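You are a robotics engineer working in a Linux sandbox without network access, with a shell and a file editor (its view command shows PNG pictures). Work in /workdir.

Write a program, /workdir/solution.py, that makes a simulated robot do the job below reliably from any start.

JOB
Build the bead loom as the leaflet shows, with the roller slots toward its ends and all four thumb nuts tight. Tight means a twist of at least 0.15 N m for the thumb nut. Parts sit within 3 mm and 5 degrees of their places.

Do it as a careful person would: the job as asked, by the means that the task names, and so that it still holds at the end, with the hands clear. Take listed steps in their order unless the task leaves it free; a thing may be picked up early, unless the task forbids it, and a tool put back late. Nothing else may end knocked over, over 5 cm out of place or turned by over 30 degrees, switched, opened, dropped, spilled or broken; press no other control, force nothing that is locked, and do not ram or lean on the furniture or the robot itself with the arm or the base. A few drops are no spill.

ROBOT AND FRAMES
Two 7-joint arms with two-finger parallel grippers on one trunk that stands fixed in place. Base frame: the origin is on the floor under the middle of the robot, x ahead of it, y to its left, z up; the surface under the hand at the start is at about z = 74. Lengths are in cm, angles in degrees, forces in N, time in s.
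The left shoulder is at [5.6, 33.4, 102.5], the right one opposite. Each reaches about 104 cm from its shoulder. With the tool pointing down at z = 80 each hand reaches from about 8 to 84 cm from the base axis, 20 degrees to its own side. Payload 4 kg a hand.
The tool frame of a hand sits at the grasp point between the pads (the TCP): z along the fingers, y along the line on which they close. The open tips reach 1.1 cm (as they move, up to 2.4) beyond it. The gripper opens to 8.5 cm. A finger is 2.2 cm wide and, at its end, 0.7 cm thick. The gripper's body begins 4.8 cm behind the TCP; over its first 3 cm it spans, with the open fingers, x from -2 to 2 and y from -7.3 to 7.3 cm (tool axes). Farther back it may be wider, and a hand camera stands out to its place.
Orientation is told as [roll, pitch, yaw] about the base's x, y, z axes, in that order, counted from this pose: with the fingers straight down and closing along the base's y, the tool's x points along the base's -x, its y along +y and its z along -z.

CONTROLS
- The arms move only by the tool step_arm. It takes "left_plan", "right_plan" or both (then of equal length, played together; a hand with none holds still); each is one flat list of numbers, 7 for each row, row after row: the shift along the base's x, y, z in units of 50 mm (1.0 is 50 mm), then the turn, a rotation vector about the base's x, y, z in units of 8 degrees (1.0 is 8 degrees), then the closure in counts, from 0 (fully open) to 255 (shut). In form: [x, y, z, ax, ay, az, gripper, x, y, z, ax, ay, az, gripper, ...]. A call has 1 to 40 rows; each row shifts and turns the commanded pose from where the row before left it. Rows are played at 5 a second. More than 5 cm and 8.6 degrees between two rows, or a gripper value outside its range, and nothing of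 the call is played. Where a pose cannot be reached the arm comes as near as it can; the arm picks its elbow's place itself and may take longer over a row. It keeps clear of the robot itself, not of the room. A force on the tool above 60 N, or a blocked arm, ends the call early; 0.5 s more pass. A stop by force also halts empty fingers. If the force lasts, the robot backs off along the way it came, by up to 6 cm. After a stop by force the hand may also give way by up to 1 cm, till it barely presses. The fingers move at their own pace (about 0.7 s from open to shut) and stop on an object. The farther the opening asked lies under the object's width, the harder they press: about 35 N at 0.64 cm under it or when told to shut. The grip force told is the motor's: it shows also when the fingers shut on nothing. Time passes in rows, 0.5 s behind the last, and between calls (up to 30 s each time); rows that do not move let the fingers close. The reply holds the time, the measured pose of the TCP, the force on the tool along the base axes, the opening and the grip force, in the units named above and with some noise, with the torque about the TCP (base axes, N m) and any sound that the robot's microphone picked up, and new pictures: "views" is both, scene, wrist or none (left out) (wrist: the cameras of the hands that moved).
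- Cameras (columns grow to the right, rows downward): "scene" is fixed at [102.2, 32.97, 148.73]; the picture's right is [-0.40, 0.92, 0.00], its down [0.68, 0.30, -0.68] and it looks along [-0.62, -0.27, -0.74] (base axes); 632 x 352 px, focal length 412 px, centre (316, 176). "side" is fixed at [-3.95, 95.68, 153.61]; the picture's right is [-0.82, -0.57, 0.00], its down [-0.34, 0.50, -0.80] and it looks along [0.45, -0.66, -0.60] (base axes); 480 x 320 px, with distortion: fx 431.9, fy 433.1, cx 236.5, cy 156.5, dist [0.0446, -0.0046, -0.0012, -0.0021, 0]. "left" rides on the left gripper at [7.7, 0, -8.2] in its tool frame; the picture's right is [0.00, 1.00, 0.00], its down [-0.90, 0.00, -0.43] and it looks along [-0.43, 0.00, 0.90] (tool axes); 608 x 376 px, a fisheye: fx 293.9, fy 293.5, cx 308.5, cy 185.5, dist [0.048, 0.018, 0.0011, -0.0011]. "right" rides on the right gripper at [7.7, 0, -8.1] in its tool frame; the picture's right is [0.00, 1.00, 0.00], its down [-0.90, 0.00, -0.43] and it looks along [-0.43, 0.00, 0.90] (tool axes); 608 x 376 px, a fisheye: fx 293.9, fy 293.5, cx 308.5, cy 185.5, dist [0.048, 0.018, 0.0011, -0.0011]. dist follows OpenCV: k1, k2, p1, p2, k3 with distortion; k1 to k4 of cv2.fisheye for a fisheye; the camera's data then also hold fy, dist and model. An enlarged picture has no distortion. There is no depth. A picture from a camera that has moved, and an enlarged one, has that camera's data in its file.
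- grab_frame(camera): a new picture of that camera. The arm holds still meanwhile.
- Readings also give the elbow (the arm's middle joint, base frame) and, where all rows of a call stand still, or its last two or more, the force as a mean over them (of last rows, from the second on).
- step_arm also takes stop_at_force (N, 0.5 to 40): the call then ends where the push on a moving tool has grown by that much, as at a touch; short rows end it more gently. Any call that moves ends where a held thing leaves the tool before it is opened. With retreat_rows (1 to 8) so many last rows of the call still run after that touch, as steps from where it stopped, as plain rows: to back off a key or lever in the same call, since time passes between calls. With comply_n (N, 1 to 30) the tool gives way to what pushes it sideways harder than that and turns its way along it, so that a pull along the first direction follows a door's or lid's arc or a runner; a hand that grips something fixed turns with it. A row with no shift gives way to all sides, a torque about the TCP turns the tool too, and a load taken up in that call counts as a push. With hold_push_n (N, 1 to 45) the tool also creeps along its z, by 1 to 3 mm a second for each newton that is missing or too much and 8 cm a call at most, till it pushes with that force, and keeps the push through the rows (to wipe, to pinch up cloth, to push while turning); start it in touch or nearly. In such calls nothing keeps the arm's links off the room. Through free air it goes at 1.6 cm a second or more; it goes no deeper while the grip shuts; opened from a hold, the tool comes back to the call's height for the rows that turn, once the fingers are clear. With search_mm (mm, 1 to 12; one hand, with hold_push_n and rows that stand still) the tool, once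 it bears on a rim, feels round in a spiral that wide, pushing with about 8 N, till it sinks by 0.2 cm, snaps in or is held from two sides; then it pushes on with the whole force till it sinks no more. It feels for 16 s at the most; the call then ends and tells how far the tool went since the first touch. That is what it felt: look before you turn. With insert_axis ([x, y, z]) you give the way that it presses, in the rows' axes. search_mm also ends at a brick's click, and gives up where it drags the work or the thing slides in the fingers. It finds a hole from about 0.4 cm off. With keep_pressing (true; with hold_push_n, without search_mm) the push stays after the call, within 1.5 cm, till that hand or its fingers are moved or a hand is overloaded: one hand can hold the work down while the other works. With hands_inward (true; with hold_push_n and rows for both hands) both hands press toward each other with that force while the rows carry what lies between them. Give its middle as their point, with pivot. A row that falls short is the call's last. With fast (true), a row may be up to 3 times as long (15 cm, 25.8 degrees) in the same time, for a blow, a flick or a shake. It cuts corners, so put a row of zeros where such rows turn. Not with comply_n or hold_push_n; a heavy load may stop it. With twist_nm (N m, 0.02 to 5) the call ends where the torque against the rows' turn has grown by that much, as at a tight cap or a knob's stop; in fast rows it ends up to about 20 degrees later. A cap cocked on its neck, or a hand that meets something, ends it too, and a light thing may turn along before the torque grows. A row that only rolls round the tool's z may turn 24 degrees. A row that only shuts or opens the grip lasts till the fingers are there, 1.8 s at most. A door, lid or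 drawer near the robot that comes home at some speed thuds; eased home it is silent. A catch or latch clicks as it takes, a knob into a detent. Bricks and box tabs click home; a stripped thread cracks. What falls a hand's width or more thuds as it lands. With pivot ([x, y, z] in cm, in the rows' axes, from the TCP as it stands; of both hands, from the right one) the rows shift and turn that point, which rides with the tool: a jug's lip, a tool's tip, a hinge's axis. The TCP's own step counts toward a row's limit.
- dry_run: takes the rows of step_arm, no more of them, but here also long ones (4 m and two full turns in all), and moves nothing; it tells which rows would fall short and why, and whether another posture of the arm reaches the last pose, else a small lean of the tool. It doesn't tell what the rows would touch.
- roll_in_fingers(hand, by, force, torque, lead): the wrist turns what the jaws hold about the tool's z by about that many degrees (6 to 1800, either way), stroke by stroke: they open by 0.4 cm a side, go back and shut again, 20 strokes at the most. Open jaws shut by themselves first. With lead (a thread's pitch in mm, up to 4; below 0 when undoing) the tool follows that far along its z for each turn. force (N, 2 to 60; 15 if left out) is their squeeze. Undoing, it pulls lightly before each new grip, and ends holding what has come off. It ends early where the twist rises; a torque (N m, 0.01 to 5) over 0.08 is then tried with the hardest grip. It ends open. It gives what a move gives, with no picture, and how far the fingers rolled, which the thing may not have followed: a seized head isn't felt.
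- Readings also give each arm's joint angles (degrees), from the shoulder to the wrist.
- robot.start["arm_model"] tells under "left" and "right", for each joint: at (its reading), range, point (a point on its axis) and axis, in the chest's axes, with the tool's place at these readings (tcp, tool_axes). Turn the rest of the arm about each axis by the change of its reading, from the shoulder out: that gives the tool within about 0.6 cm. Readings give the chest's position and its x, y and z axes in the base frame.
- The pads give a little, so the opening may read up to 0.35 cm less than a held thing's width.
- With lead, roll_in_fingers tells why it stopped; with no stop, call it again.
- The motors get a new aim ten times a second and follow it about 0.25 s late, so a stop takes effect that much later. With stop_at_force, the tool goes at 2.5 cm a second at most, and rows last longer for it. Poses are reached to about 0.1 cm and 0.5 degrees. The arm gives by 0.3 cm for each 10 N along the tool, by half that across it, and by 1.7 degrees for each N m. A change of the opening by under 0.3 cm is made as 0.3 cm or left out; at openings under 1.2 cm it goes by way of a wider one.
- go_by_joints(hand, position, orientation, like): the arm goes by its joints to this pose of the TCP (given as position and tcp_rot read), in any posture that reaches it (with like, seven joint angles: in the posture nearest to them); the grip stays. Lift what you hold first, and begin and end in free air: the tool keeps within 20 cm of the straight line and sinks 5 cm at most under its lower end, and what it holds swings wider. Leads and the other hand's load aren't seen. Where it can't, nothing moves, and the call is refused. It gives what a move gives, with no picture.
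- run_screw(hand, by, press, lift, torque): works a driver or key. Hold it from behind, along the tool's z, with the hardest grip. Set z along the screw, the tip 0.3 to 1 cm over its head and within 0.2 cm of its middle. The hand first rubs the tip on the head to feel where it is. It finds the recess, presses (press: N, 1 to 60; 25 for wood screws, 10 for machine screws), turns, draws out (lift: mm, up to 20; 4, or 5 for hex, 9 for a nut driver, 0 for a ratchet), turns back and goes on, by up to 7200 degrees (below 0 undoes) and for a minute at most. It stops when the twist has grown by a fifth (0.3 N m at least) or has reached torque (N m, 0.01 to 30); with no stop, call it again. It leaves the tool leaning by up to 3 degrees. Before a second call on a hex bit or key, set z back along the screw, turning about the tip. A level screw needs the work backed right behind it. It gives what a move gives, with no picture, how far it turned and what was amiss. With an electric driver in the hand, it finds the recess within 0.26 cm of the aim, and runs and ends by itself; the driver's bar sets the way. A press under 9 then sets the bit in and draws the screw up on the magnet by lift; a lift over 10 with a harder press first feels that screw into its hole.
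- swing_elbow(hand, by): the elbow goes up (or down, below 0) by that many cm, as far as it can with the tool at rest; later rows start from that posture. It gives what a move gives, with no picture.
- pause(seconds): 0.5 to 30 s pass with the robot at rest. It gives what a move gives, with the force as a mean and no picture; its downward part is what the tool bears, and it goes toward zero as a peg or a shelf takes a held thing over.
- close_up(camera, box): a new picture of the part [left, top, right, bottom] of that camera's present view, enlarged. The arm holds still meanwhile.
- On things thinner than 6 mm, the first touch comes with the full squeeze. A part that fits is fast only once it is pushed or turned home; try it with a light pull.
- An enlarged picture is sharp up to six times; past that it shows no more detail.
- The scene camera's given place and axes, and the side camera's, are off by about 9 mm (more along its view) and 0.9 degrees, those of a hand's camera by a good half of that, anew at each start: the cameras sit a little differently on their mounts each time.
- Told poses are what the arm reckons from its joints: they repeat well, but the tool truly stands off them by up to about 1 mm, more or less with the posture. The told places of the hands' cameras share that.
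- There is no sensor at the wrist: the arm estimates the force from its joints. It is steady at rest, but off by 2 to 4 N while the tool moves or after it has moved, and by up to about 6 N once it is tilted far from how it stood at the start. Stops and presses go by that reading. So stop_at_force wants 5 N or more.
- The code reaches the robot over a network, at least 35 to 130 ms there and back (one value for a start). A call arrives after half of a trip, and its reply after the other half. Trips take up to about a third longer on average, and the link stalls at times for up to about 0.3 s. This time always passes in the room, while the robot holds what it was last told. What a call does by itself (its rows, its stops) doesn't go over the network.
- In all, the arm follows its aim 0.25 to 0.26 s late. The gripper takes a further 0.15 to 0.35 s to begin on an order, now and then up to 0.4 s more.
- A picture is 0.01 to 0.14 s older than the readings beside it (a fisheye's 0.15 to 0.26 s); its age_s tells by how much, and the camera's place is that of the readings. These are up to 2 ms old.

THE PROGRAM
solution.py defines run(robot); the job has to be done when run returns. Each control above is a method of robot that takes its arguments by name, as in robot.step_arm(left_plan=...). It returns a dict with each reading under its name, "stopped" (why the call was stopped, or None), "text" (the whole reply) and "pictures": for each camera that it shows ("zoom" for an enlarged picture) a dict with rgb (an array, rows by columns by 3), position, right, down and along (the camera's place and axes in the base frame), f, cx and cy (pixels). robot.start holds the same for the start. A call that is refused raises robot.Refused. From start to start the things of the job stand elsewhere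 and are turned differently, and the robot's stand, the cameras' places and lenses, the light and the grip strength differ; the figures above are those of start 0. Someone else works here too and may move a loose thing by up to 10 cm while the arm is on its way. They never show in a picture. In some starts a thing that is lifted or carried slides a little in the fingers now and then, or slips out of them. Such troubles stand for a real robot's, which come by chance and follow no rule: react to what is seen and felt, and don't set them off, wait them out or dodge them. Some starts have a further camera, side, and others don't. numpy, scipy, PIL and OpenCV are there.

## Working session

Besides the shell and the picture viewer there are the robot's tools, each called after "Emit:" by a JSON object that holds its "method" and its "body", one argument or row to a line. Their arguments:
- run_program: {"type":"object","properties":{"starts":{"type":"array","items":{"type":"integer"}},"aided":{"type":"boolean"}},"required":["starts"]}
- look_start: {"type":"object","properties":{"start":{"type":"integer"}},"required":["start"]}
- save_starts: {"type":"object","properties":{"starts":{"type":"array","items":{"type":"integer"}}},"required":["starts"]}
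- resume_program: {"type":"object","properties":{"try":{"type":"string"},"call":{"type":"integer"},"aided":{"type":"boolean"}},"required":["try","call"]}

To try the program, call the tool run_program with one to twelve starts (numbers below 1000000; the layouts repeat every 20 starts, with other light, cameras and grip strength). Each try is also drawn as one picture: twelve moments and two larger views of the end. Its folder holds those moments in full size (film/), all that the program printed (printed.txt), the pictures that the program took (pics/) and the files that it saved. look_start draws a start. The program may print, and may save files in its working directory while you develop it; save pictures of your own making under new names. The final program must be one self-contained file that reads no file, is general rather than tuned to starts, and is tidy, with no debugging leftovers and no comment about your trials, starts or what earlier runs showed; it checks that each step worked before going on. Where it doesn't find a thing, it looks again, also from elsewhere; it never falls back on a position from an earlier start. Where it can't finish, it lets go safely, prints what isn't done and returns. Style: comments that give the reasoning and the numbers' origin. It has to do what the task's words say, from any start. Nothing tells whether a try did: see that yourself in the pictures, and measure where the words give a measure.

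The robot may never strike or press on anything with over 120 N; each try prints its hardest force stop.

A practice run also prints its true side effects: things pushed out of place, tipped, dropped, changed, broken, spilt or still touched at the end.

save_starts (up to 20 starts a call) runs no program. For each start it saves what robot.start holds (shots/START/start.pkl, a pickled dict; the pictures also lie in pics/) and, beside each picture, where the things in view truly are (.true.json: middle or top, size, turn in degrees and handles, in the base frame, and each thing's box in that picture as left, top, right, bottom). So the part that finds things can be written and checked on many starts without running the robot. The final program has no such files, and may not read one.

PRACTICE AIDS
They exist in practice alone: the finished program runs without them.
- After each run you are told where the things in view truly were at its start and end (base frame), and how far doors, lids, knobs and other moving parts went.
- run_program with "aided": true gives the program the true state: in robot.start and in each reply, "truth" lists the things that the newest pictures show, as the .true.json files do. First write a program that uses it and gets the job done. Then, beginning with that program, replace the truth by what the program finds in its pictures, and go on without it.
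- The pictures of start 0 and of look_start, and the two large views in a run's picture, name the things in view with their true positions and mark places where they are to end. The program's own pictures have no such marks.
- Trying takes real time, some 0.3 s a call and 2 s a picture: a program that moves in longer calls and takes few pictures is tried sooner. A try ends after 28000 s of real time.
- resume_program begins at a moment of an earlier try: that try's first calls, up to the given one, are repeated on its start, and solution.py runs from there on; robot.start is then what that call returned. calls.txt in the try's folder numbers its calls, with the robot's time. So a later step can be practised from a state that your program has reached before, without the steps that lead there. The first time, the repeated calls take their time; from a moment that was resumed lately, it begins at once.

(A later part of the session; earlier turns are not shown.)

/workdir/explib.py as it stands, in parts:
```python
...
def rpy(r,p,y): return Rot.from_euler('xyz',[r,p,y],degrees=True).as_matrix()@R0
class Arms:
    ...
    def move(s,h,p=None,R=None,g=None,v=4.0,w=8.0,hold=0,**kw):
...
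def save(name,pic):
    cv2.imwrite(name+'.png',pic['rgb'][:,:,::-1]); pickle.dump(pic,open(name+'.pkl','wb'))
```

Emit:
{"method": "run_program", "body": {
  "starts": [0],
  "aided": true
}}

```text
start 0: the program ran to its end; ended at 6 s after 15 calls; force stops 0; side effects: none; picture: runs/002_start0/film.png
truly, at the start (base frame, cm): loom base middle [59.2, 7.7, 75.0], turned 90.0 degrees; loom cheek middle [44.1, 31.5, 79.0], turned -98.0 degrees; loom cheek middle [49.6, 30.7, 79.0], turned -98.0 degrees; loom cheek middle [55.2, 29.9, 79.0], turned -98.0 degrees; loom cheek middle [60.7, 29.2, 79.0], turned -98.0 degrees; warp roller middle [61.8, -12.9, 75.8], turned -85.0 degrees; warp comb middle [40.7, 8.0, 74.9], turned -61.0 degrees; warp roller middle [54.4, -29.1, 75.2], turned -160.0 degrees; warp comb middle [44.7, -13.4, 74.9], turned 78.0 degrees; thumb nut middle [51.8, 38.8, 75.0], turned -146.0 degrees; thumb nut middle [69.4, 15.9, 75.0], turned 61.0 degrees; thumb nut middle [45.6, -4.4, 75.0], turned -65.0 degrees; thumb nut middle [69.1, 6.8, 75.0], turned 139.0 degrees; cheek rack middle [52.4, 30.3, 74.8], turned -98.0 degrees; roller rest middle [62.1, -15.9, 74.5], turned -85.0 degrees
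truly, at the end (base frame, cm): loom base middle [59.2, 7.7, 75.0], turned 90.0 degrees; loom cheek middle [44.1, 31.5, 79.0], turned -98.0 degrees; loom cheek middle [49.6, 30.7, 79.0], turned -98.0 degrees; loom cheek middle [55.2, 29.9, 79.0], turned -98.0 degrees; loom cheek middle [60.7, 29.2, 79.0], turned -98.0 degrees; warp roller middle [61.8, -12.9, 75.8], turned -85.0 degrees; warp comb middle [40.7, 8.0, 74.9], turned -61.0 degrees; warp roller middle [54.4, -29.1, 75.2], turned -160.0 degrees; warp comb middle [44.7, -13.4, 74.9], turned 78.0 degrees; thumb nut middle [51.8, 38.8, 75.0], turned -146.0 degrees; thumb nut middle [69.4, 15.9, 75.0], turned 61.0 degrees; thumb nut middle [45.6, -4.4, 75.0], turned -65.0 degrees; thumb nut middle [69.1, 6.8, 75.0], turned 139.0 degrees; leaflet middle [82.9, 9.0, 87.3], turned -90.0 degrees; roller rest middle [62.1, -15.9, 74.5], turned -85.0 degrees; cheek rack middle [52.4, 30.3, 74.8], turned -98.0 degrees
t': 0, 'foot_top_z': [74.4, 83.5]}, {'name': 'warp roller', 'centre': [61.8, -12.9, 75.8], 'size': [2.4, 12.0, 2.3], 'yaw': -85.0, 'tilt': 0, 'foot_top_z': [74.6, 76.9]}, {'name': 'warp comb', 'centre': [40.7, 8.0, 74.9], 'size': [2.0, 10.6, 1.8], 'yaw': -61.0, 'tilt': 0, 'foot_top_z': [74.0, 75.8]}, {'name': 'warp roller', 'centre': [54.4, -29.1, 75.2], 'size': [2.4, 12.0, 2.3], 'yaw': -160.0, 'tilt': 0, 'foot_top_z': [74.0, 76.3]}, {'name': 'warp comb', 'centre': [44.7, -13.4, 74.9], 'size': [2.0, 10.6, 1.8], 'yaw': 78.0, 'tilt': 0, 'foot_top_z': [74.0, 75.8]}, {'name': 'thumb nut', 'centre': [51.8, 38.8, 75.0], 'size': [2.7, 2.7, 2.0], 'yaw': -146.0, 'tilt': 0, 'foot_top_z': [74.0, 76.0]}, {'name': 'thumb nut', 'centre': [69.4, 15.9, 75.0], 'size': [2.7, 2.7, 2.0], 'yaw': 61.0, 'tilt': 0, 'foot_top_z':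 [74.0, 76.0]}, {'name': 'thumb nut', 'centre': [45.6, -4.4, 75.0], 'size': [2.7, 2.7, 2.0], 'yaw': -65.0, 'tilt': 0, 'foot_top_z': [74.0, 76.0]}, {'name': 'thumb nut', 'centre': [69.1, 6.8, 75.0], 'size': [2.7, 2.7, 2.0], 'yaw': 139.0, 'tilt': 0, 'foot_top_z': [74.0, 76.0]}, {'name': 'cheek rack', 'centre': [52.4, 30.3, 74.8], 'size': [7.2, 22.0, 1.7], 'yaw': -98.0, 'tilt': 0, 'foot_top_z': [74.0, 75.7]}, {'name': 'roller rest', 'centre': [62.1, -15.9, 74.5], 'size': [12.0, 13.0, 1.0], 'yaw': -85.0, 'tilt': 0, 'foot_top_z': [74.0, 75.0]}]
clock: 4.9
left_position: [57.98, 6.96, 103.01]
left_tcp_rot: [0.1, -32.8, -0.1]
left_contact_force: [-1.0, 0.0, 1.0]
left_mean force: [-0.43, -0.61, 0.94]
left_wrist_torque: [0.04, 0.08, -0.02]
left_grip_width: 8.5
left_finger_force: 0.1
left_joint angles: [-0.5, 32.5, -58.7, 91.6, 62.4, 60.8, 103.3]
left_elbow: [28.11, 34.02, 138.3]
right_position: [39.99, -29.91, 105.06]
right_tcp_rot: [0.1, -0.1, 0.0]
right_contact_force: [-0.1, -2.7, 0.6]
right_mean force: [-0.22, -1.92, 0.5]
right_wrist_torque: [0.27, 0.11, 0.0]
right_grip_width: 8.5
right_finger_force: 0.0
right_joint angles: [11.5, 5.0, 7.2, 100.5, -0.7, 74.5, 175.9]
right_elbow: [9.79, -32.8, 144.4]
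left joints allow a turn about the tool's z of: [80.0, -360.0]
chest position: [-0.01, -0.0, 102.46]
chest axes: [[1.0, 0.0, 0.0], [0.0, 1.0, 0.0], [0.0, 0.0, 1.0]]
3.36 times; it has an f, cx and cy of its own
{'position': array([ 47.1 ,   7.1 , 105.66]), 'right': array([ 1.6e-03,  1.0e+00, -2.0e-04]), 'down': array([ 5.243e-01, -7.000e-04,  8.516e-01]), 'along': array([ 0.8516, -0.0016, -0.5243]), 'f': 987.6, 'cx': -316.5, 'cy': 77.7, 'age_s': 0.217} (608, 608, 3)
```

```bash
cd /workdir; ls -R runs/002_start0 | head -80; head -c 1500 runs/002_start0/printed.txt; cat runs/002_start0/calls.txt
```

```text
runs/002_start0:
calls.txt
film
film.png
leaf.pkl
leaf.png
pics
printed.txt
solution.py
z0.pkl
z0.png
z1.pkl
z1.png
z10.pkl
z10.png
z11.pkl
z11.png
z2.pkl
z2.png
z3.pkl
z3.png
z4.pkl
z4.png
z5.pkl
z5.png
z6.pkl
z6.png
z7.pkl
z7.png
z8.pkl
z8.png
z9.pkl
z9.png

runs/002_start0/film:
00_0s.png
01_0s.png
02_0s.png
03_5s.png
04_5s.png
05_5s.png
06_5s.png
07_5s.png
08_5s.png
09_6s.png
10_6s.png
11_6s.png

runs/002_start0/pics:
000_left.json
000_left.png
000_right.json
000_right.png
000_scene.json
000_scene.png
000_side.json
000_side.png
003_left.json
003_left.png
004_zoom.json
004_zoom.png
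006_zoom.json
006_zoom.png
007_zoom.json
007_zoom.png
008_zoom.json
008_zoom.png
009_zoom.json
009_zoom.png
010_zoom.json
010_zoom.png
011_zoom.json
011_zoom.png
012_zoom.json
012_zoom.png
013_zoom.json
013_zoom.png
014_zoom.json
014_zoom.png
015_zoom.json
['stopped', 'text', 'clock', 'left_position', 'left_tcp_rot', 'left_contact_force', 'left_wrist_torque', 'left_grip_width', 'left_finger_force', 'left_joint angles', 'left_elbow', 'right_position', 'right_tcp_rot', 'right_contact_force', 'right_wrist_torque', 'right_grip_width', 'right_finger_force', 'right_joint angles', 'right_elbow', 'chest position', 'chest axes', 'truth', 'pictures', 'arm_model']
['Refused', '__class__', '__delattr__', '__dict__', '__dir__', '__doc__', '__eq__', '__firstlineno__', '__format__', '__ge__', '__getattr__', '__getattribute__', '__getstate__', '__gt__', '__hash__', '__init__', '__init_subclass__', '__le__', '__lt__', '__module__', '__ne__', '__new__', '__reduce__', '__reduce_ex__', '__repr__', '__setattr__', '__sizeof__', '__static_attributes__', '__str__', '__subclasshook__', '__weakref__', '_answer', '_n', 'start']
[{'name': 'loom base', 'centre': [59.2, 7.7, 75.0], 'size': [30.0, 12.4, 2.0], 'yaw': 90.0, 'tilt': 0, 'foot_top_z': [74.0, 76.0]}, {'name': 'loom cheek', 'centre': [44.1, 31.5, 79.0], 'size': [6.4, 1.2, 9.0], 'yaw': -98.0, 'tilt': 0, 'foot_top_z': [74.4, 83.5]}, {'name': 'loom cheek', 'centre': [49.6, 30.7, 79.0], 'size': [6.4, 1.2, 9.0], 'yaw': -98.0, 'tilt': 0, 'foot_top_z': [74.4, 83.5]}, {'name': 'loom cheek', 'centre': [55.2, 29.9, 79.0], 'size': [6.4, 1.2, 9.0], 'yaw': -98.0, 'tilt': 0, 'foot_top_z': [74.4, 83.5]}, {'name': 'loom cheek', 'centre': [60.7, 29.2, 79.0], 'size': [6.4, 1.2, 9.0], 'yaw': -98.0, 'tilt': 0, 'foot_t1 2.5 s step_arm
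2 4.9 s step_arm
3 5.0 s grab_frame
4 5.0 s close_up
5 5.1 s close_up
6 5.2 s close_up
7 5.3 s close_up
8 5.4 s close_up
9 5.5 s close_up
10 5.5 s close_up
11 5.6 s close_up
12 5.7 s close_up
13 5.8 s close_up
14 5.9 s close_up
15 6.0 s close_up
```

View /workdir/runs/002_start0/film.png

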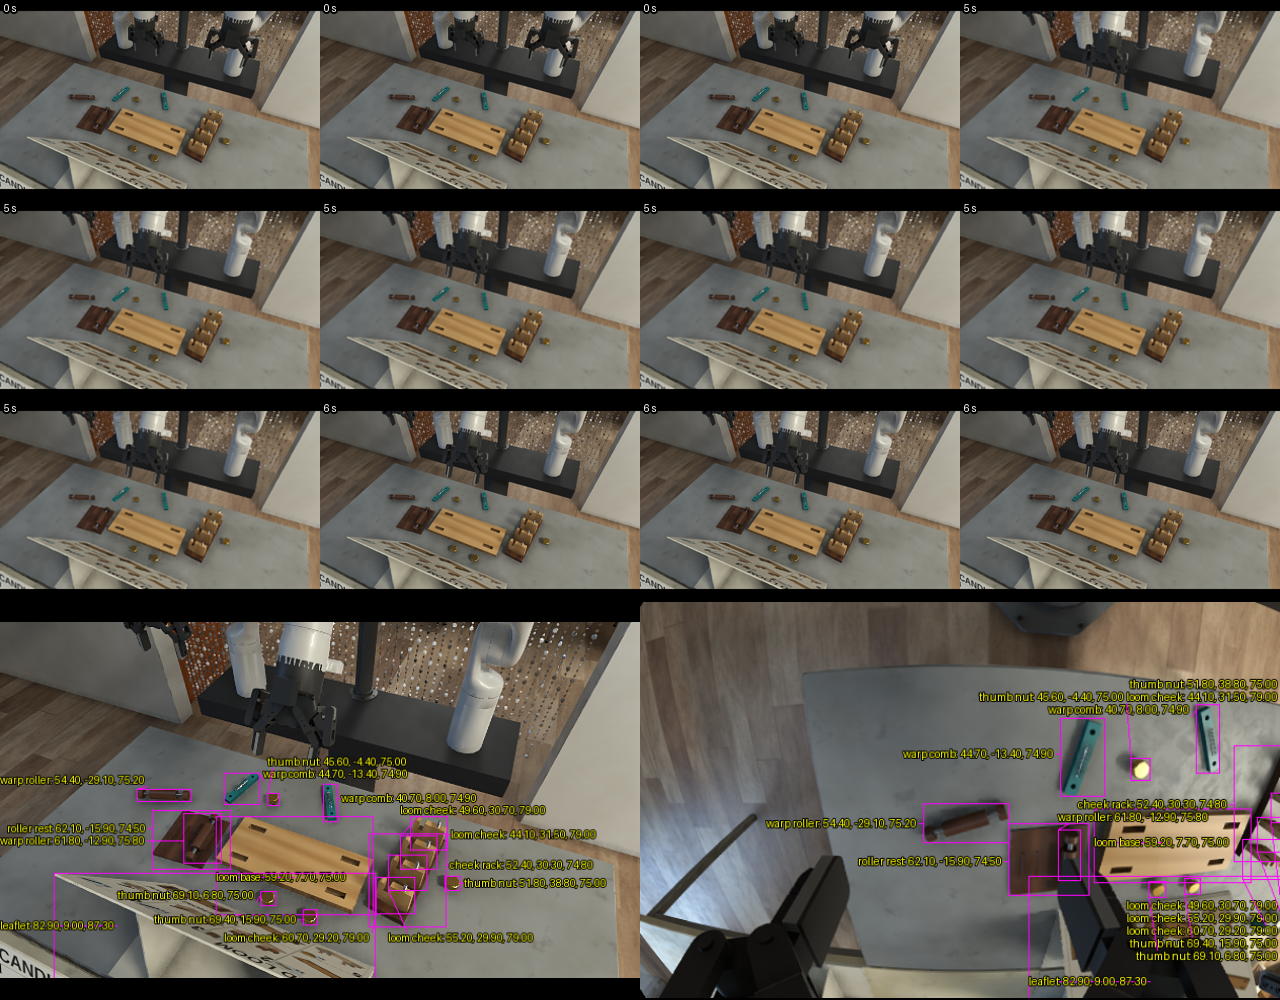

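```bash
cd /workdir/runs/002_start0; python3 -c "
import cv2,numpy as np
a=cv2.imread('leaf.png'); cv2.imwrite('/workdir/tmp/a.png',cv2.resize(cv2.rotate(a,cv2.ROTATE_180),None,fx=2,fy=2,interpolation=cv2.INTER_CUBIC))
z=[cv2.imread(f'z{k}.png') for k in range(12)]
z=[cv2.resize(i,(480,480)) for i in z]
m=np.vstack([np.hstack(z[i:i+4]) for i in (0,4,8)])
cv2.imwrite('/workdir/tmp/b.png',cv2.rotate(m,cv2.ROTATE_180))
"
```

```text
(no output)
```

View /workdir/tmp/a.png

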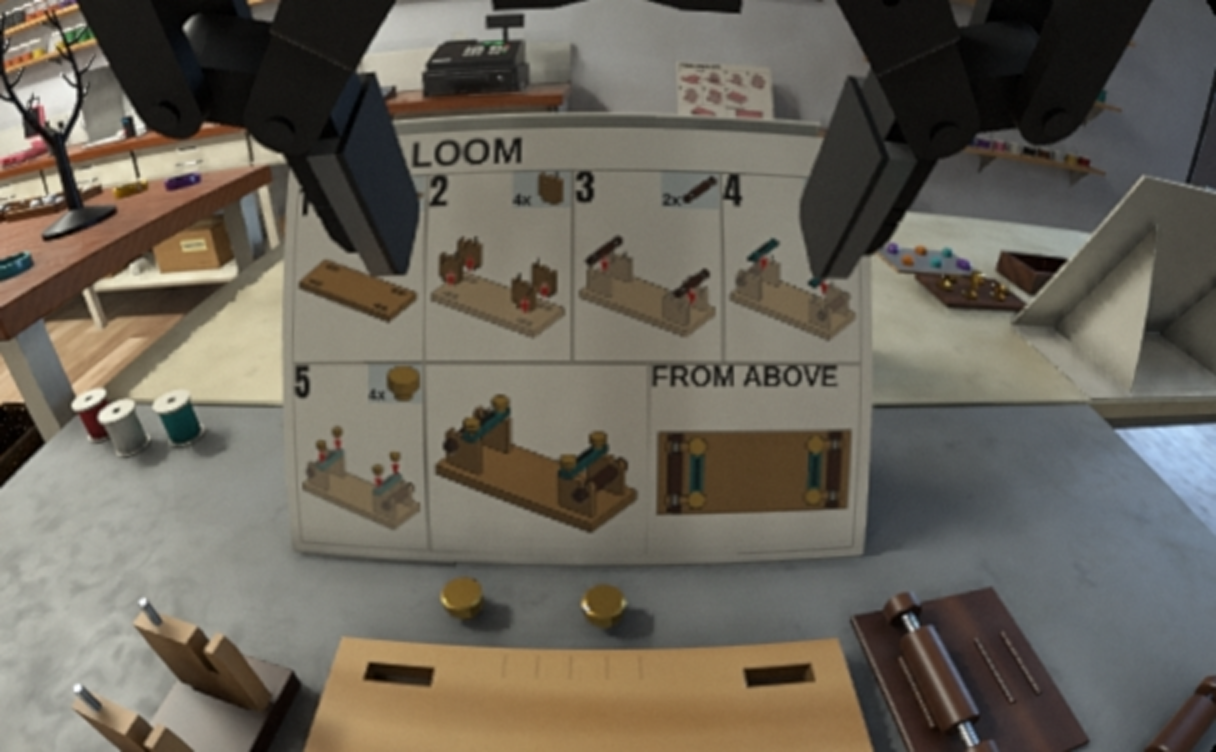

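View /workdir/tmp/b.png

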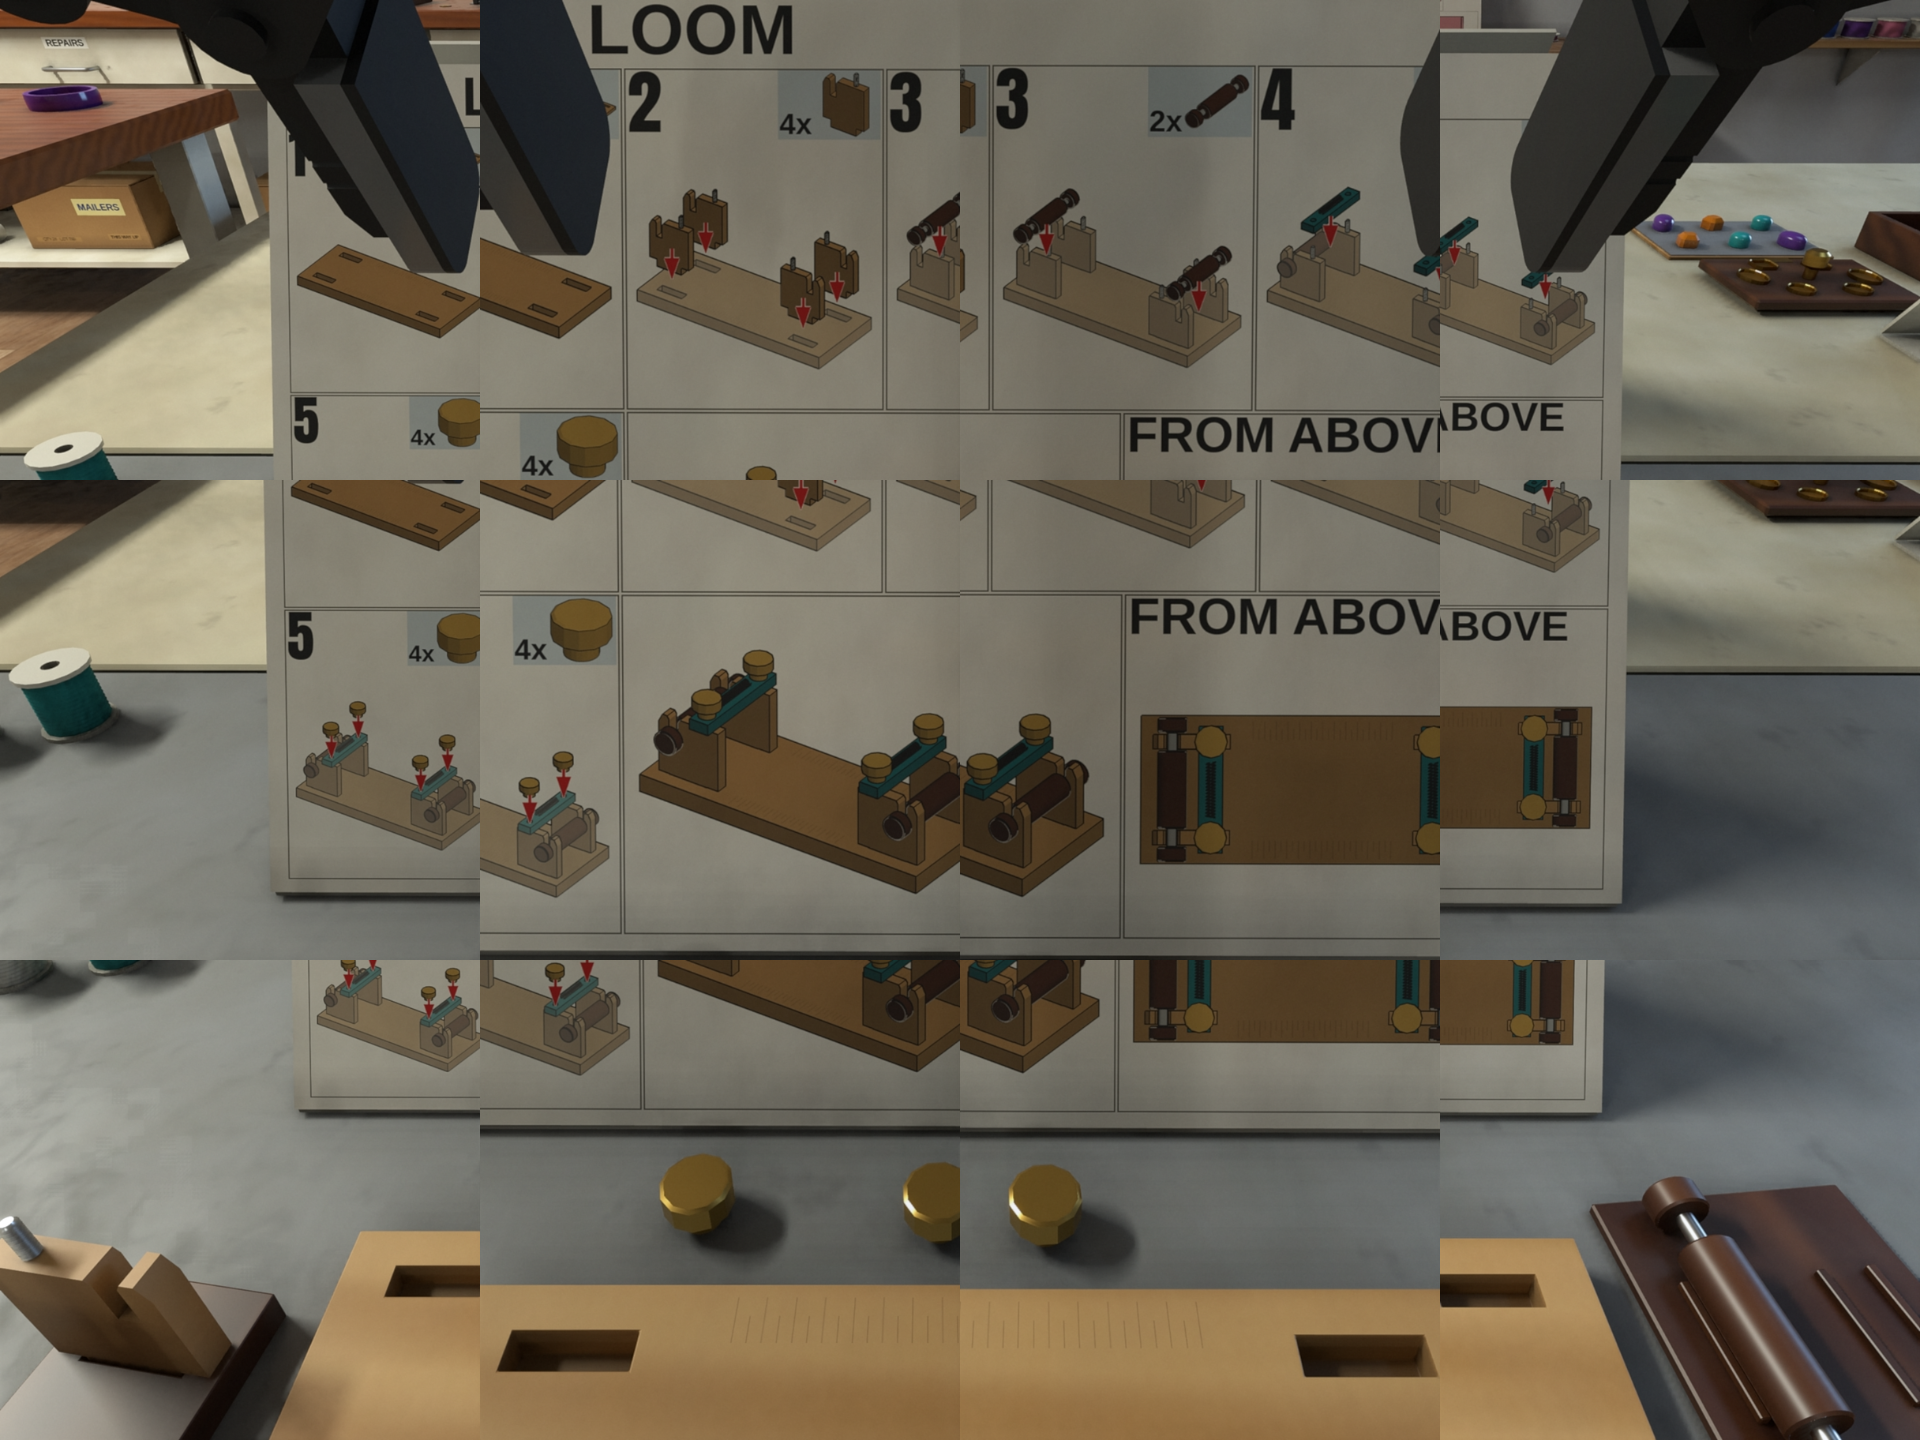

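```bash
cd /workdir; cat >> explib.py <<'E'
def project(pic,P):
    P=np.atleast_2d(np.array(P,float))-pic['position']
    x,y,z=P@pic['right'],P@pic['down'],P@pic['along']
    if pic.get('model')=='fisheye':
        r=np.hypot(x,y); th=np.arctan2(r,z); k=pic['dist']; t2=th*th
        td=th*(1+t2*(k[0]+t2*(k[1]+t2*(k[2]+t2*k[3])))); s=td/np.maximum(r,1e-9)
        return np.c_[pic['cx']+pic['f']*x*s,pic['cy']+pic['fy']*y*s]
    return np.c_[pic['cx']+pic['f']*x/z,pic['cy']+pic.get('fy',pic['f'])*y/z]
CAMP=np.array([7.7,0,-8.2]); CAMA=np.array([-0.433,0,0.9014])
def look(A,h,target,dist,yaw,tilt,name,size):
    R=Rot.from_euler('z',yaw,degrees=True).as_matrix()@rpy(0,25.6-tilt,0)
    p=np.array(target)-R@CAMA*dist-R@CAMP
    o=A.move(h,p,R,hold=2)
    pic=A.r.grab_frame(camera=h)['pictures'][h]; save(name+'_w',pic)
    c=project(pic,target)[0]; w=size/dist*294/2
    box=[c[0]-w,c[1]-w,c[0]+w,c[1]+w]
    o=A.r.close_up(camera=h,box=[int(b) for b in box]); save(name,o['pictures']['zoom']); print(name,p.round(1),o['text'].split('\n')[-1],o[h+'_position'],o[h+'_tcp_rot'])
E
cat explib.py > solution.py; cat >> solution.py <<'E'
def run(robot):
    A=Arms(robot)
    look(A,'right',[54.4,-29.1,75.2],20,20,0,'roller0',14)
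    look(A,'right',[54.4,-29.1,75.2],22,-70,45,'roller1',14)
    look(A,'right',[61.8,-14.9,75.2],22,0,10,'rest0',18)
    look(A,'right',[44.7,-13.4,74.9],20,-12,0,'comb0',13)
    look(A,'right',[44.7,-13.4,74.9],24,78,55,'comb1',13)
    look(A,'right',[45.6,-4.4,75],20,78,0,'nut0',6)
    look(A,'right',[45.6,-4.4,75],26,60,70,'nut1',7)
    A.move('right',[40,-30,105],rpy(0,0,0))
    look(A,'left',[44.1,31.5,80],24,-8,65,'cheek0',13)
    look(A,'left',[44.1,31.5,82],22,-8,0,'cheek1',10)
    look(A,'left',[52.4,30.3,80],28,-8,0,'cheek2',26)
    look(A,'left',[52.4,30.3,80],30,-98,55,'cheek3',26)
    look(A,'left',[59.2,18,76],22,0,0,'base0',15)
    look(A,'left',[59.2,7.7,76],30,0,0,'base1',34)
    look(A,'left',[55.2,18,76],20,0,25,'base2',7)
E
```

```text
(no output)
```

Emit:
{"method": "run_program", "body": {
  "starts": [0]
}}

```text
start 0: the program crashed; ended at 3 s after 3 calls; force stops 0; side effects: none; picture: runs/003_start0/film.png
truly, at the start (base frame, cm): loom base middle [59.2, 7.7, 75.0], turned 90.0 degrees; loom cheek middle [44.1, 31.5, 79.0], turned -98.0 degrees; loom cheek middle [49.6, 30.7, 79.0], turned -98.0 degrees; loom cheek middle [55.2, 29.9, 79.0], turned -98.0 degrees; loom cheek middle [60.7, 29.2, 79.0], turned -98.0 degrees; warp roller middle [61.8, -12.9, 75.8], turned -85.0 degrees; warp comb middle [40.7, 8.0, 74.9], turned -61.0 degrees; warp roller middle [54.4, -29.1, 75.2], turned -160.0 degrees; warp comb middle [44.7, -13.4, 74.9], turned 78.0 degrees; thumb nut middle [51.8, 38.8, 75.0], turned -146.0 degrees; thumb nut middle [69.4, 15.9, 75.0], turned 61.0 degrees; thumb nut middle [45.6, -4.4, 75.0], turned -65.0 degrees; thumb nut middle [69.1, 6.8, 75.0], turned 139.0 degrees; cheek rack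 middle [52.4, 30.3, 74.8], turned -98.0 degrees; roller rest middle [62.1, -15.9, 74.5], turned -85.0 degrees
truly, at the end (base frame, cm): loom base middle [59.2, 7.7, 75.0], turned 90.0 degrees; loom cheek middle [44.1, 31.5, 79.0], turned -98.0 degrees; loom cheek middle [49.6, 30.7, 79.0], turned -98.0 degrees; loom cheek middle [55.2, 29.9, 79.0], turned -98.0 degrees; loom cheek middle [60.7, 29.2, 79.0], turned -98.0 degrees; warp roller middle [61.8, -12.9, 75.8], turned -85.0 degrees; warp comb middle [40.7, 8.0, 74.9], turned -61.0 degrees; warp roller middle [54.4, -29.1, 75.2], turned -160.0 degrees; warp comb middle [44.7, -13.4, 74.9], turned 78.0 degrees; thumb nut middle [51.8, 38.8, 75.0], turned -146.0 degrees; thumb nut middle [69.4, 15.9, 75.0], turned 61.0 degrees; thumb nut middle [45.6, -4.4, 75.0], turned -65.0 degrees; thumb nut middle [69.1, 6.8, 75.0], turned 139.0 degrees; roller rest middle [62.1, -15.9, 74.5], turned -85.0 degrees; cheek rack middle [52.4, 30.3, 74.8], turned -98.0 degrees; leaflet middle [82.9, 9.0, 87.3], turned -90.0 degrees
Traceback (most recent call last):
  File "solution.py", line 45, in run
    look(A,'right',[54.4,-29.1,75.2],20,20,0,'roller0',14)
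    ~~~~^^^^^^^^^^^^^^^^^^^^^^^^^^^^^^^^^^^^^^^^^^^^^^^^^^
  File "solution.py", line 42, in look
    o=A.r.close_up(camera=h,box=[int(b) for b in box]); save(name,o['pictures']['zoom']); print(name,p.round(1),o['text'].split('\n')[-1],o[h+'_position'],o[h+'_tcp_rot'])
                                                                                                                                          ~^^^^^^^^^^^^^^^
KeyError: 'right_position'
```

```bash
cd /workdir; sed -i "s/,o\[h+'_position'\],o\[h+'_tcp_rot'\])/,A.last[h+'_position'],A.last[h+'_tcp_rot'],list(o))/" explib.py solution.py
```

```text
(no output)
```

Emit:
{"method": "run_program", "body": {
  "starts": [0],
  "aided": true
}}

```text
start 0: the program crashed; ended at 31 s after 31 calls; force stops 0; side effects: none; picture: runs/004_start0/film.png
truly, at the start (base frame, cm): loom base middle [59.2, 7.7, 75.0], turned 90.0 degrees; loom cheek middle [44.1, 31.5, 79.0], turned -98.0 degrees; loom cheek middle [49.6, 30.7, 79.0], turned -98.0 degrees; loom cheek middle [55.2, 29.9, 79.0], turned -98.0 degrees; loom cheek middle [60.7, 29.2, 79.0], turned -98.0 degrees; warp roller middle [61.8, -12.9, 75.8], turned -85.0 degrees; warp comb middle [40.7, 8.0, 74.9], turned -61.0 degrees; warp roller middle [54.4, -29.1, 75.2], turned -160.0 degrees; warp comb middle [44.7, -13.4, 74.9], turned 78.0 degrees; thumb nut middle [51.8, 38.8, 75.0], turned -146.0 degrees; thumb nut middle [69.4, 15.9, 75.0], turned 61.0 degrees; thumb nut middle [45.6, -4.4, 75.0], turned -65.0 degrees; thumb nut middle [69.1, 6.8, 75.0], turned 139.0 degrees; cheek rack middle [52.4, 30.3, 74.8], turned -98.0 degrees; roller rest middle [62.1, -15.9, 74.5], turned -85.0 degrees
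truly, at the end (base frame, cm): loom base middle [59.2, 7.7, 75.0], turned 90.0 degrees; loom cheek middle [44.1, 31.5, 79.0], turned -98.0 degrees; loom cheek middle [49.6, 30.7, 79.0], turned -98.0 degrees; loom cheek middle [55.2, 29.9, 79.0], turned -98.0 degrees; loom cheek middle [60.7, 29.2, 79.0], turned -98.0 degrees; warp roller middle [61.8, -12.9, 75.8], turned -85.0 degrees; warp comb middle [40.7, 8.0, 74.9], turned -61.0 degrees; warp roller middle [54.4, -29.1, 75.2], turned -160.0 degrees; warp comb middle [44.7, -13.4, 74.9], turned 78.0 degrees; thumb nut middle [51.8, 38.8, 75.0], turned -146.0 degrees; thumb nut middle [69.4, 15.9, 75.0], turned 61.0 degrees; thumb nut middle [45.6, -4.4, 75.0], turned -65.0 degrees; thumb nut middle [69.1, 6.8, 75.0], turned 139.0 degrees; cheek rack middle [52.4, 30.3, 74.8], turned -98.0 degrees; roller rest middle [62.1, -15.9, 74.5], turned -85.0 degrees; leaflet middle [82.9, 9.0, 87.3], turned -90.0 degrees
', 'pictures']
roller1 [ 52.5 -23.9  85.6] 3.06 times; it has an f, cx and cy of its own [52.5, -23.91, 85.54] [0.1, -19.5, -70.1] ['stopped', 'text', '3.06 times; it has an f, cx and cy of its own', 'truth', 'pictures']
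rest0 [ 63.2 -14.9  86.9] 2.29 times; it has an f, cx and cy of its own [63.3, -14.91, 86.91] [0.0, 15.3, -0.1] ['stopped', 'text', '2.29 times; it has an f, cx and cy of its own', 'truth', 'pictures']
comb0 [ 48.  -14.1  84.2] 2.99 times; it has an f, cx and cy of its own [48.07, -14.12, 84.16] [-0.2, 25.4, -11.9] ['stopped', 'text', '2.99 times; it has an f, cx and cy of its own', 'truth', 'pictures']
comb1 [ 42.8 -22.1  85.3] 3.64 times; it has an f, cx and cy of its own [42.91, -22.19, 85.22] [-0.3, -29.5, 78.0] ['stopped', 'text', '3.64 times; it has an f, cx and cy of its own', 'truth', 'pictures']
nut0 [46.3 -1.1 84.3] 6.73 times; it has an f, cx and cy of its own [46.25, -1.04, 84.21] [-0.1, 25.8, 78.1] ['stopped', 'text', '6.73 times; it has an f, cx and cy of its own', 'truth', 'pictures']
nut1 [ 39.  -15.8  83.4] 7.60 times; it has an f, cx and cy of its own [39.27, -15.24, 83.36] [-0.5, -41.6, 61.2] ['stopped', 'text', '7.60 times; it has an f, cx and cy of its own', 'truth', 'pictures']
cheek0 [33.6 33.  88.7] 3.57 times; it has an f, cx and cy of its own [36.47, 32.36, 93.4] [-0.6, -29.4, -5.6] ['stopped', 'text', '3.57 times; it has an f, cx and cy of its own', 'truth', 'pictures']
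cheek1 [47.4 31.  93.3] 4.39 times; it has an f, cx and cy of its own [50.38, 30.39, 98.01] [2.0, 35.2, -5.3] ['stopped', 'text', '4.39 times; it has an f, cx and cy of its own', 'truth', 'pictures']
Traceback (most recent call last):
  File "solution.py", line 55, in run
    look(A,'left',[52.4,30.3,80],28,-8,0,'cheek2',26)
    ~~~~^^^^^^^^^^^^^^^^^^^^^^^^^^^^^^^^^^^^^^^^^^^^^
  File "solution.py", line 42, in look
    o=A.r.close_up(camera=h,box=[int(b) for b in box]); save(name,o['pictures']['zoom']); print(name,p.round(1),o['text'].split('\n')[-1],A.last[h+'_position'],A.last[h+'_tcp_rot'],list(o))
Refused: 388 is not a number from 0 to 376
```

```bash
cd /workdir; cat > mont.py <<'E'
import cv2,sys,numpy as np
def mont(ims,cols,size=None,names=None):
    out=[]
    for i,im in enumerate(ims):
        if size: 
            s=size/max(im.shape[:2]); im=cv2.resize(im,None,fx=s,fy=s,interpolation=cv2.INTER_AREA if s<1 else cv2.INTER_CUBIC)
        out.append(im.copy())
    H=max(i.shape[0] for i in out); W=max(i.shape[1] for i in out)
    out=[cv2.copyMakeBorder(i,0,H-i.shape[0],0,W-i.shape[1],cv2.BORDER_CONSTANT) for i in out]
    if names:
        for im,n in zip(out,names): cv2.putText(im,str(n),(4,16),0,0.5,(0,255,255),1)
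    while len(out)%cols: out.append(np.zeros_like(out[0]))
    return np.vstack([np.hstack(out[i:i+cols]) for i in range(0,len(out),cols)])
if __name__=='__main__':
    cols=int(sys.argv[1]); size=int(sys.argv[2]); fs=sys.argv[3:]
    cv2.imwrite('/workdir/tmp/m.png',mont([cv2.imread(f) for f in fs],cols,size or None,[f.split('/')[-1] for f in fs]))
E
cd runs/004_start0; python3 ../../mont.py 3 0 roller0.png roller1.png rest0.png comb0.png comb1.png nut0.png nut1.png; cp ../../tmp/m.png ../../tmp/a.png;  python3 ../../mont.py 3 0 cheek?.png base?.png
```

```text
[ WARN:0@0.031] global loadsave.cpp:275 findDecoder imread_('base?.png'): can't open/read file: check file path/integrity
Traceback (most recent call last):
  File "/workdir/runs/004_start0/../../mont.py", line 16, in <module>
    cv2.imwrite('/workdir/tmp/m.png',mont([cv2.imread(f) for f in fs],cols,size or None,[f.split('/')[-1] for f in fs]))
                                     ~~~~^^^^^^^^^^^^^^^^^^^^^^^^^^^^^^^^^^^^^^^^^^^^^^^^^^^^^^^^^^^^^^^^^^^^^^^^^^^^^^
  File "/workdir/runs/004_start0/../../mont.py", line 7, in mont
    out.append(im.copy())
               ^^^^^^^
AttributeError: 'NoneType' object has no attribute 'copy'
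```

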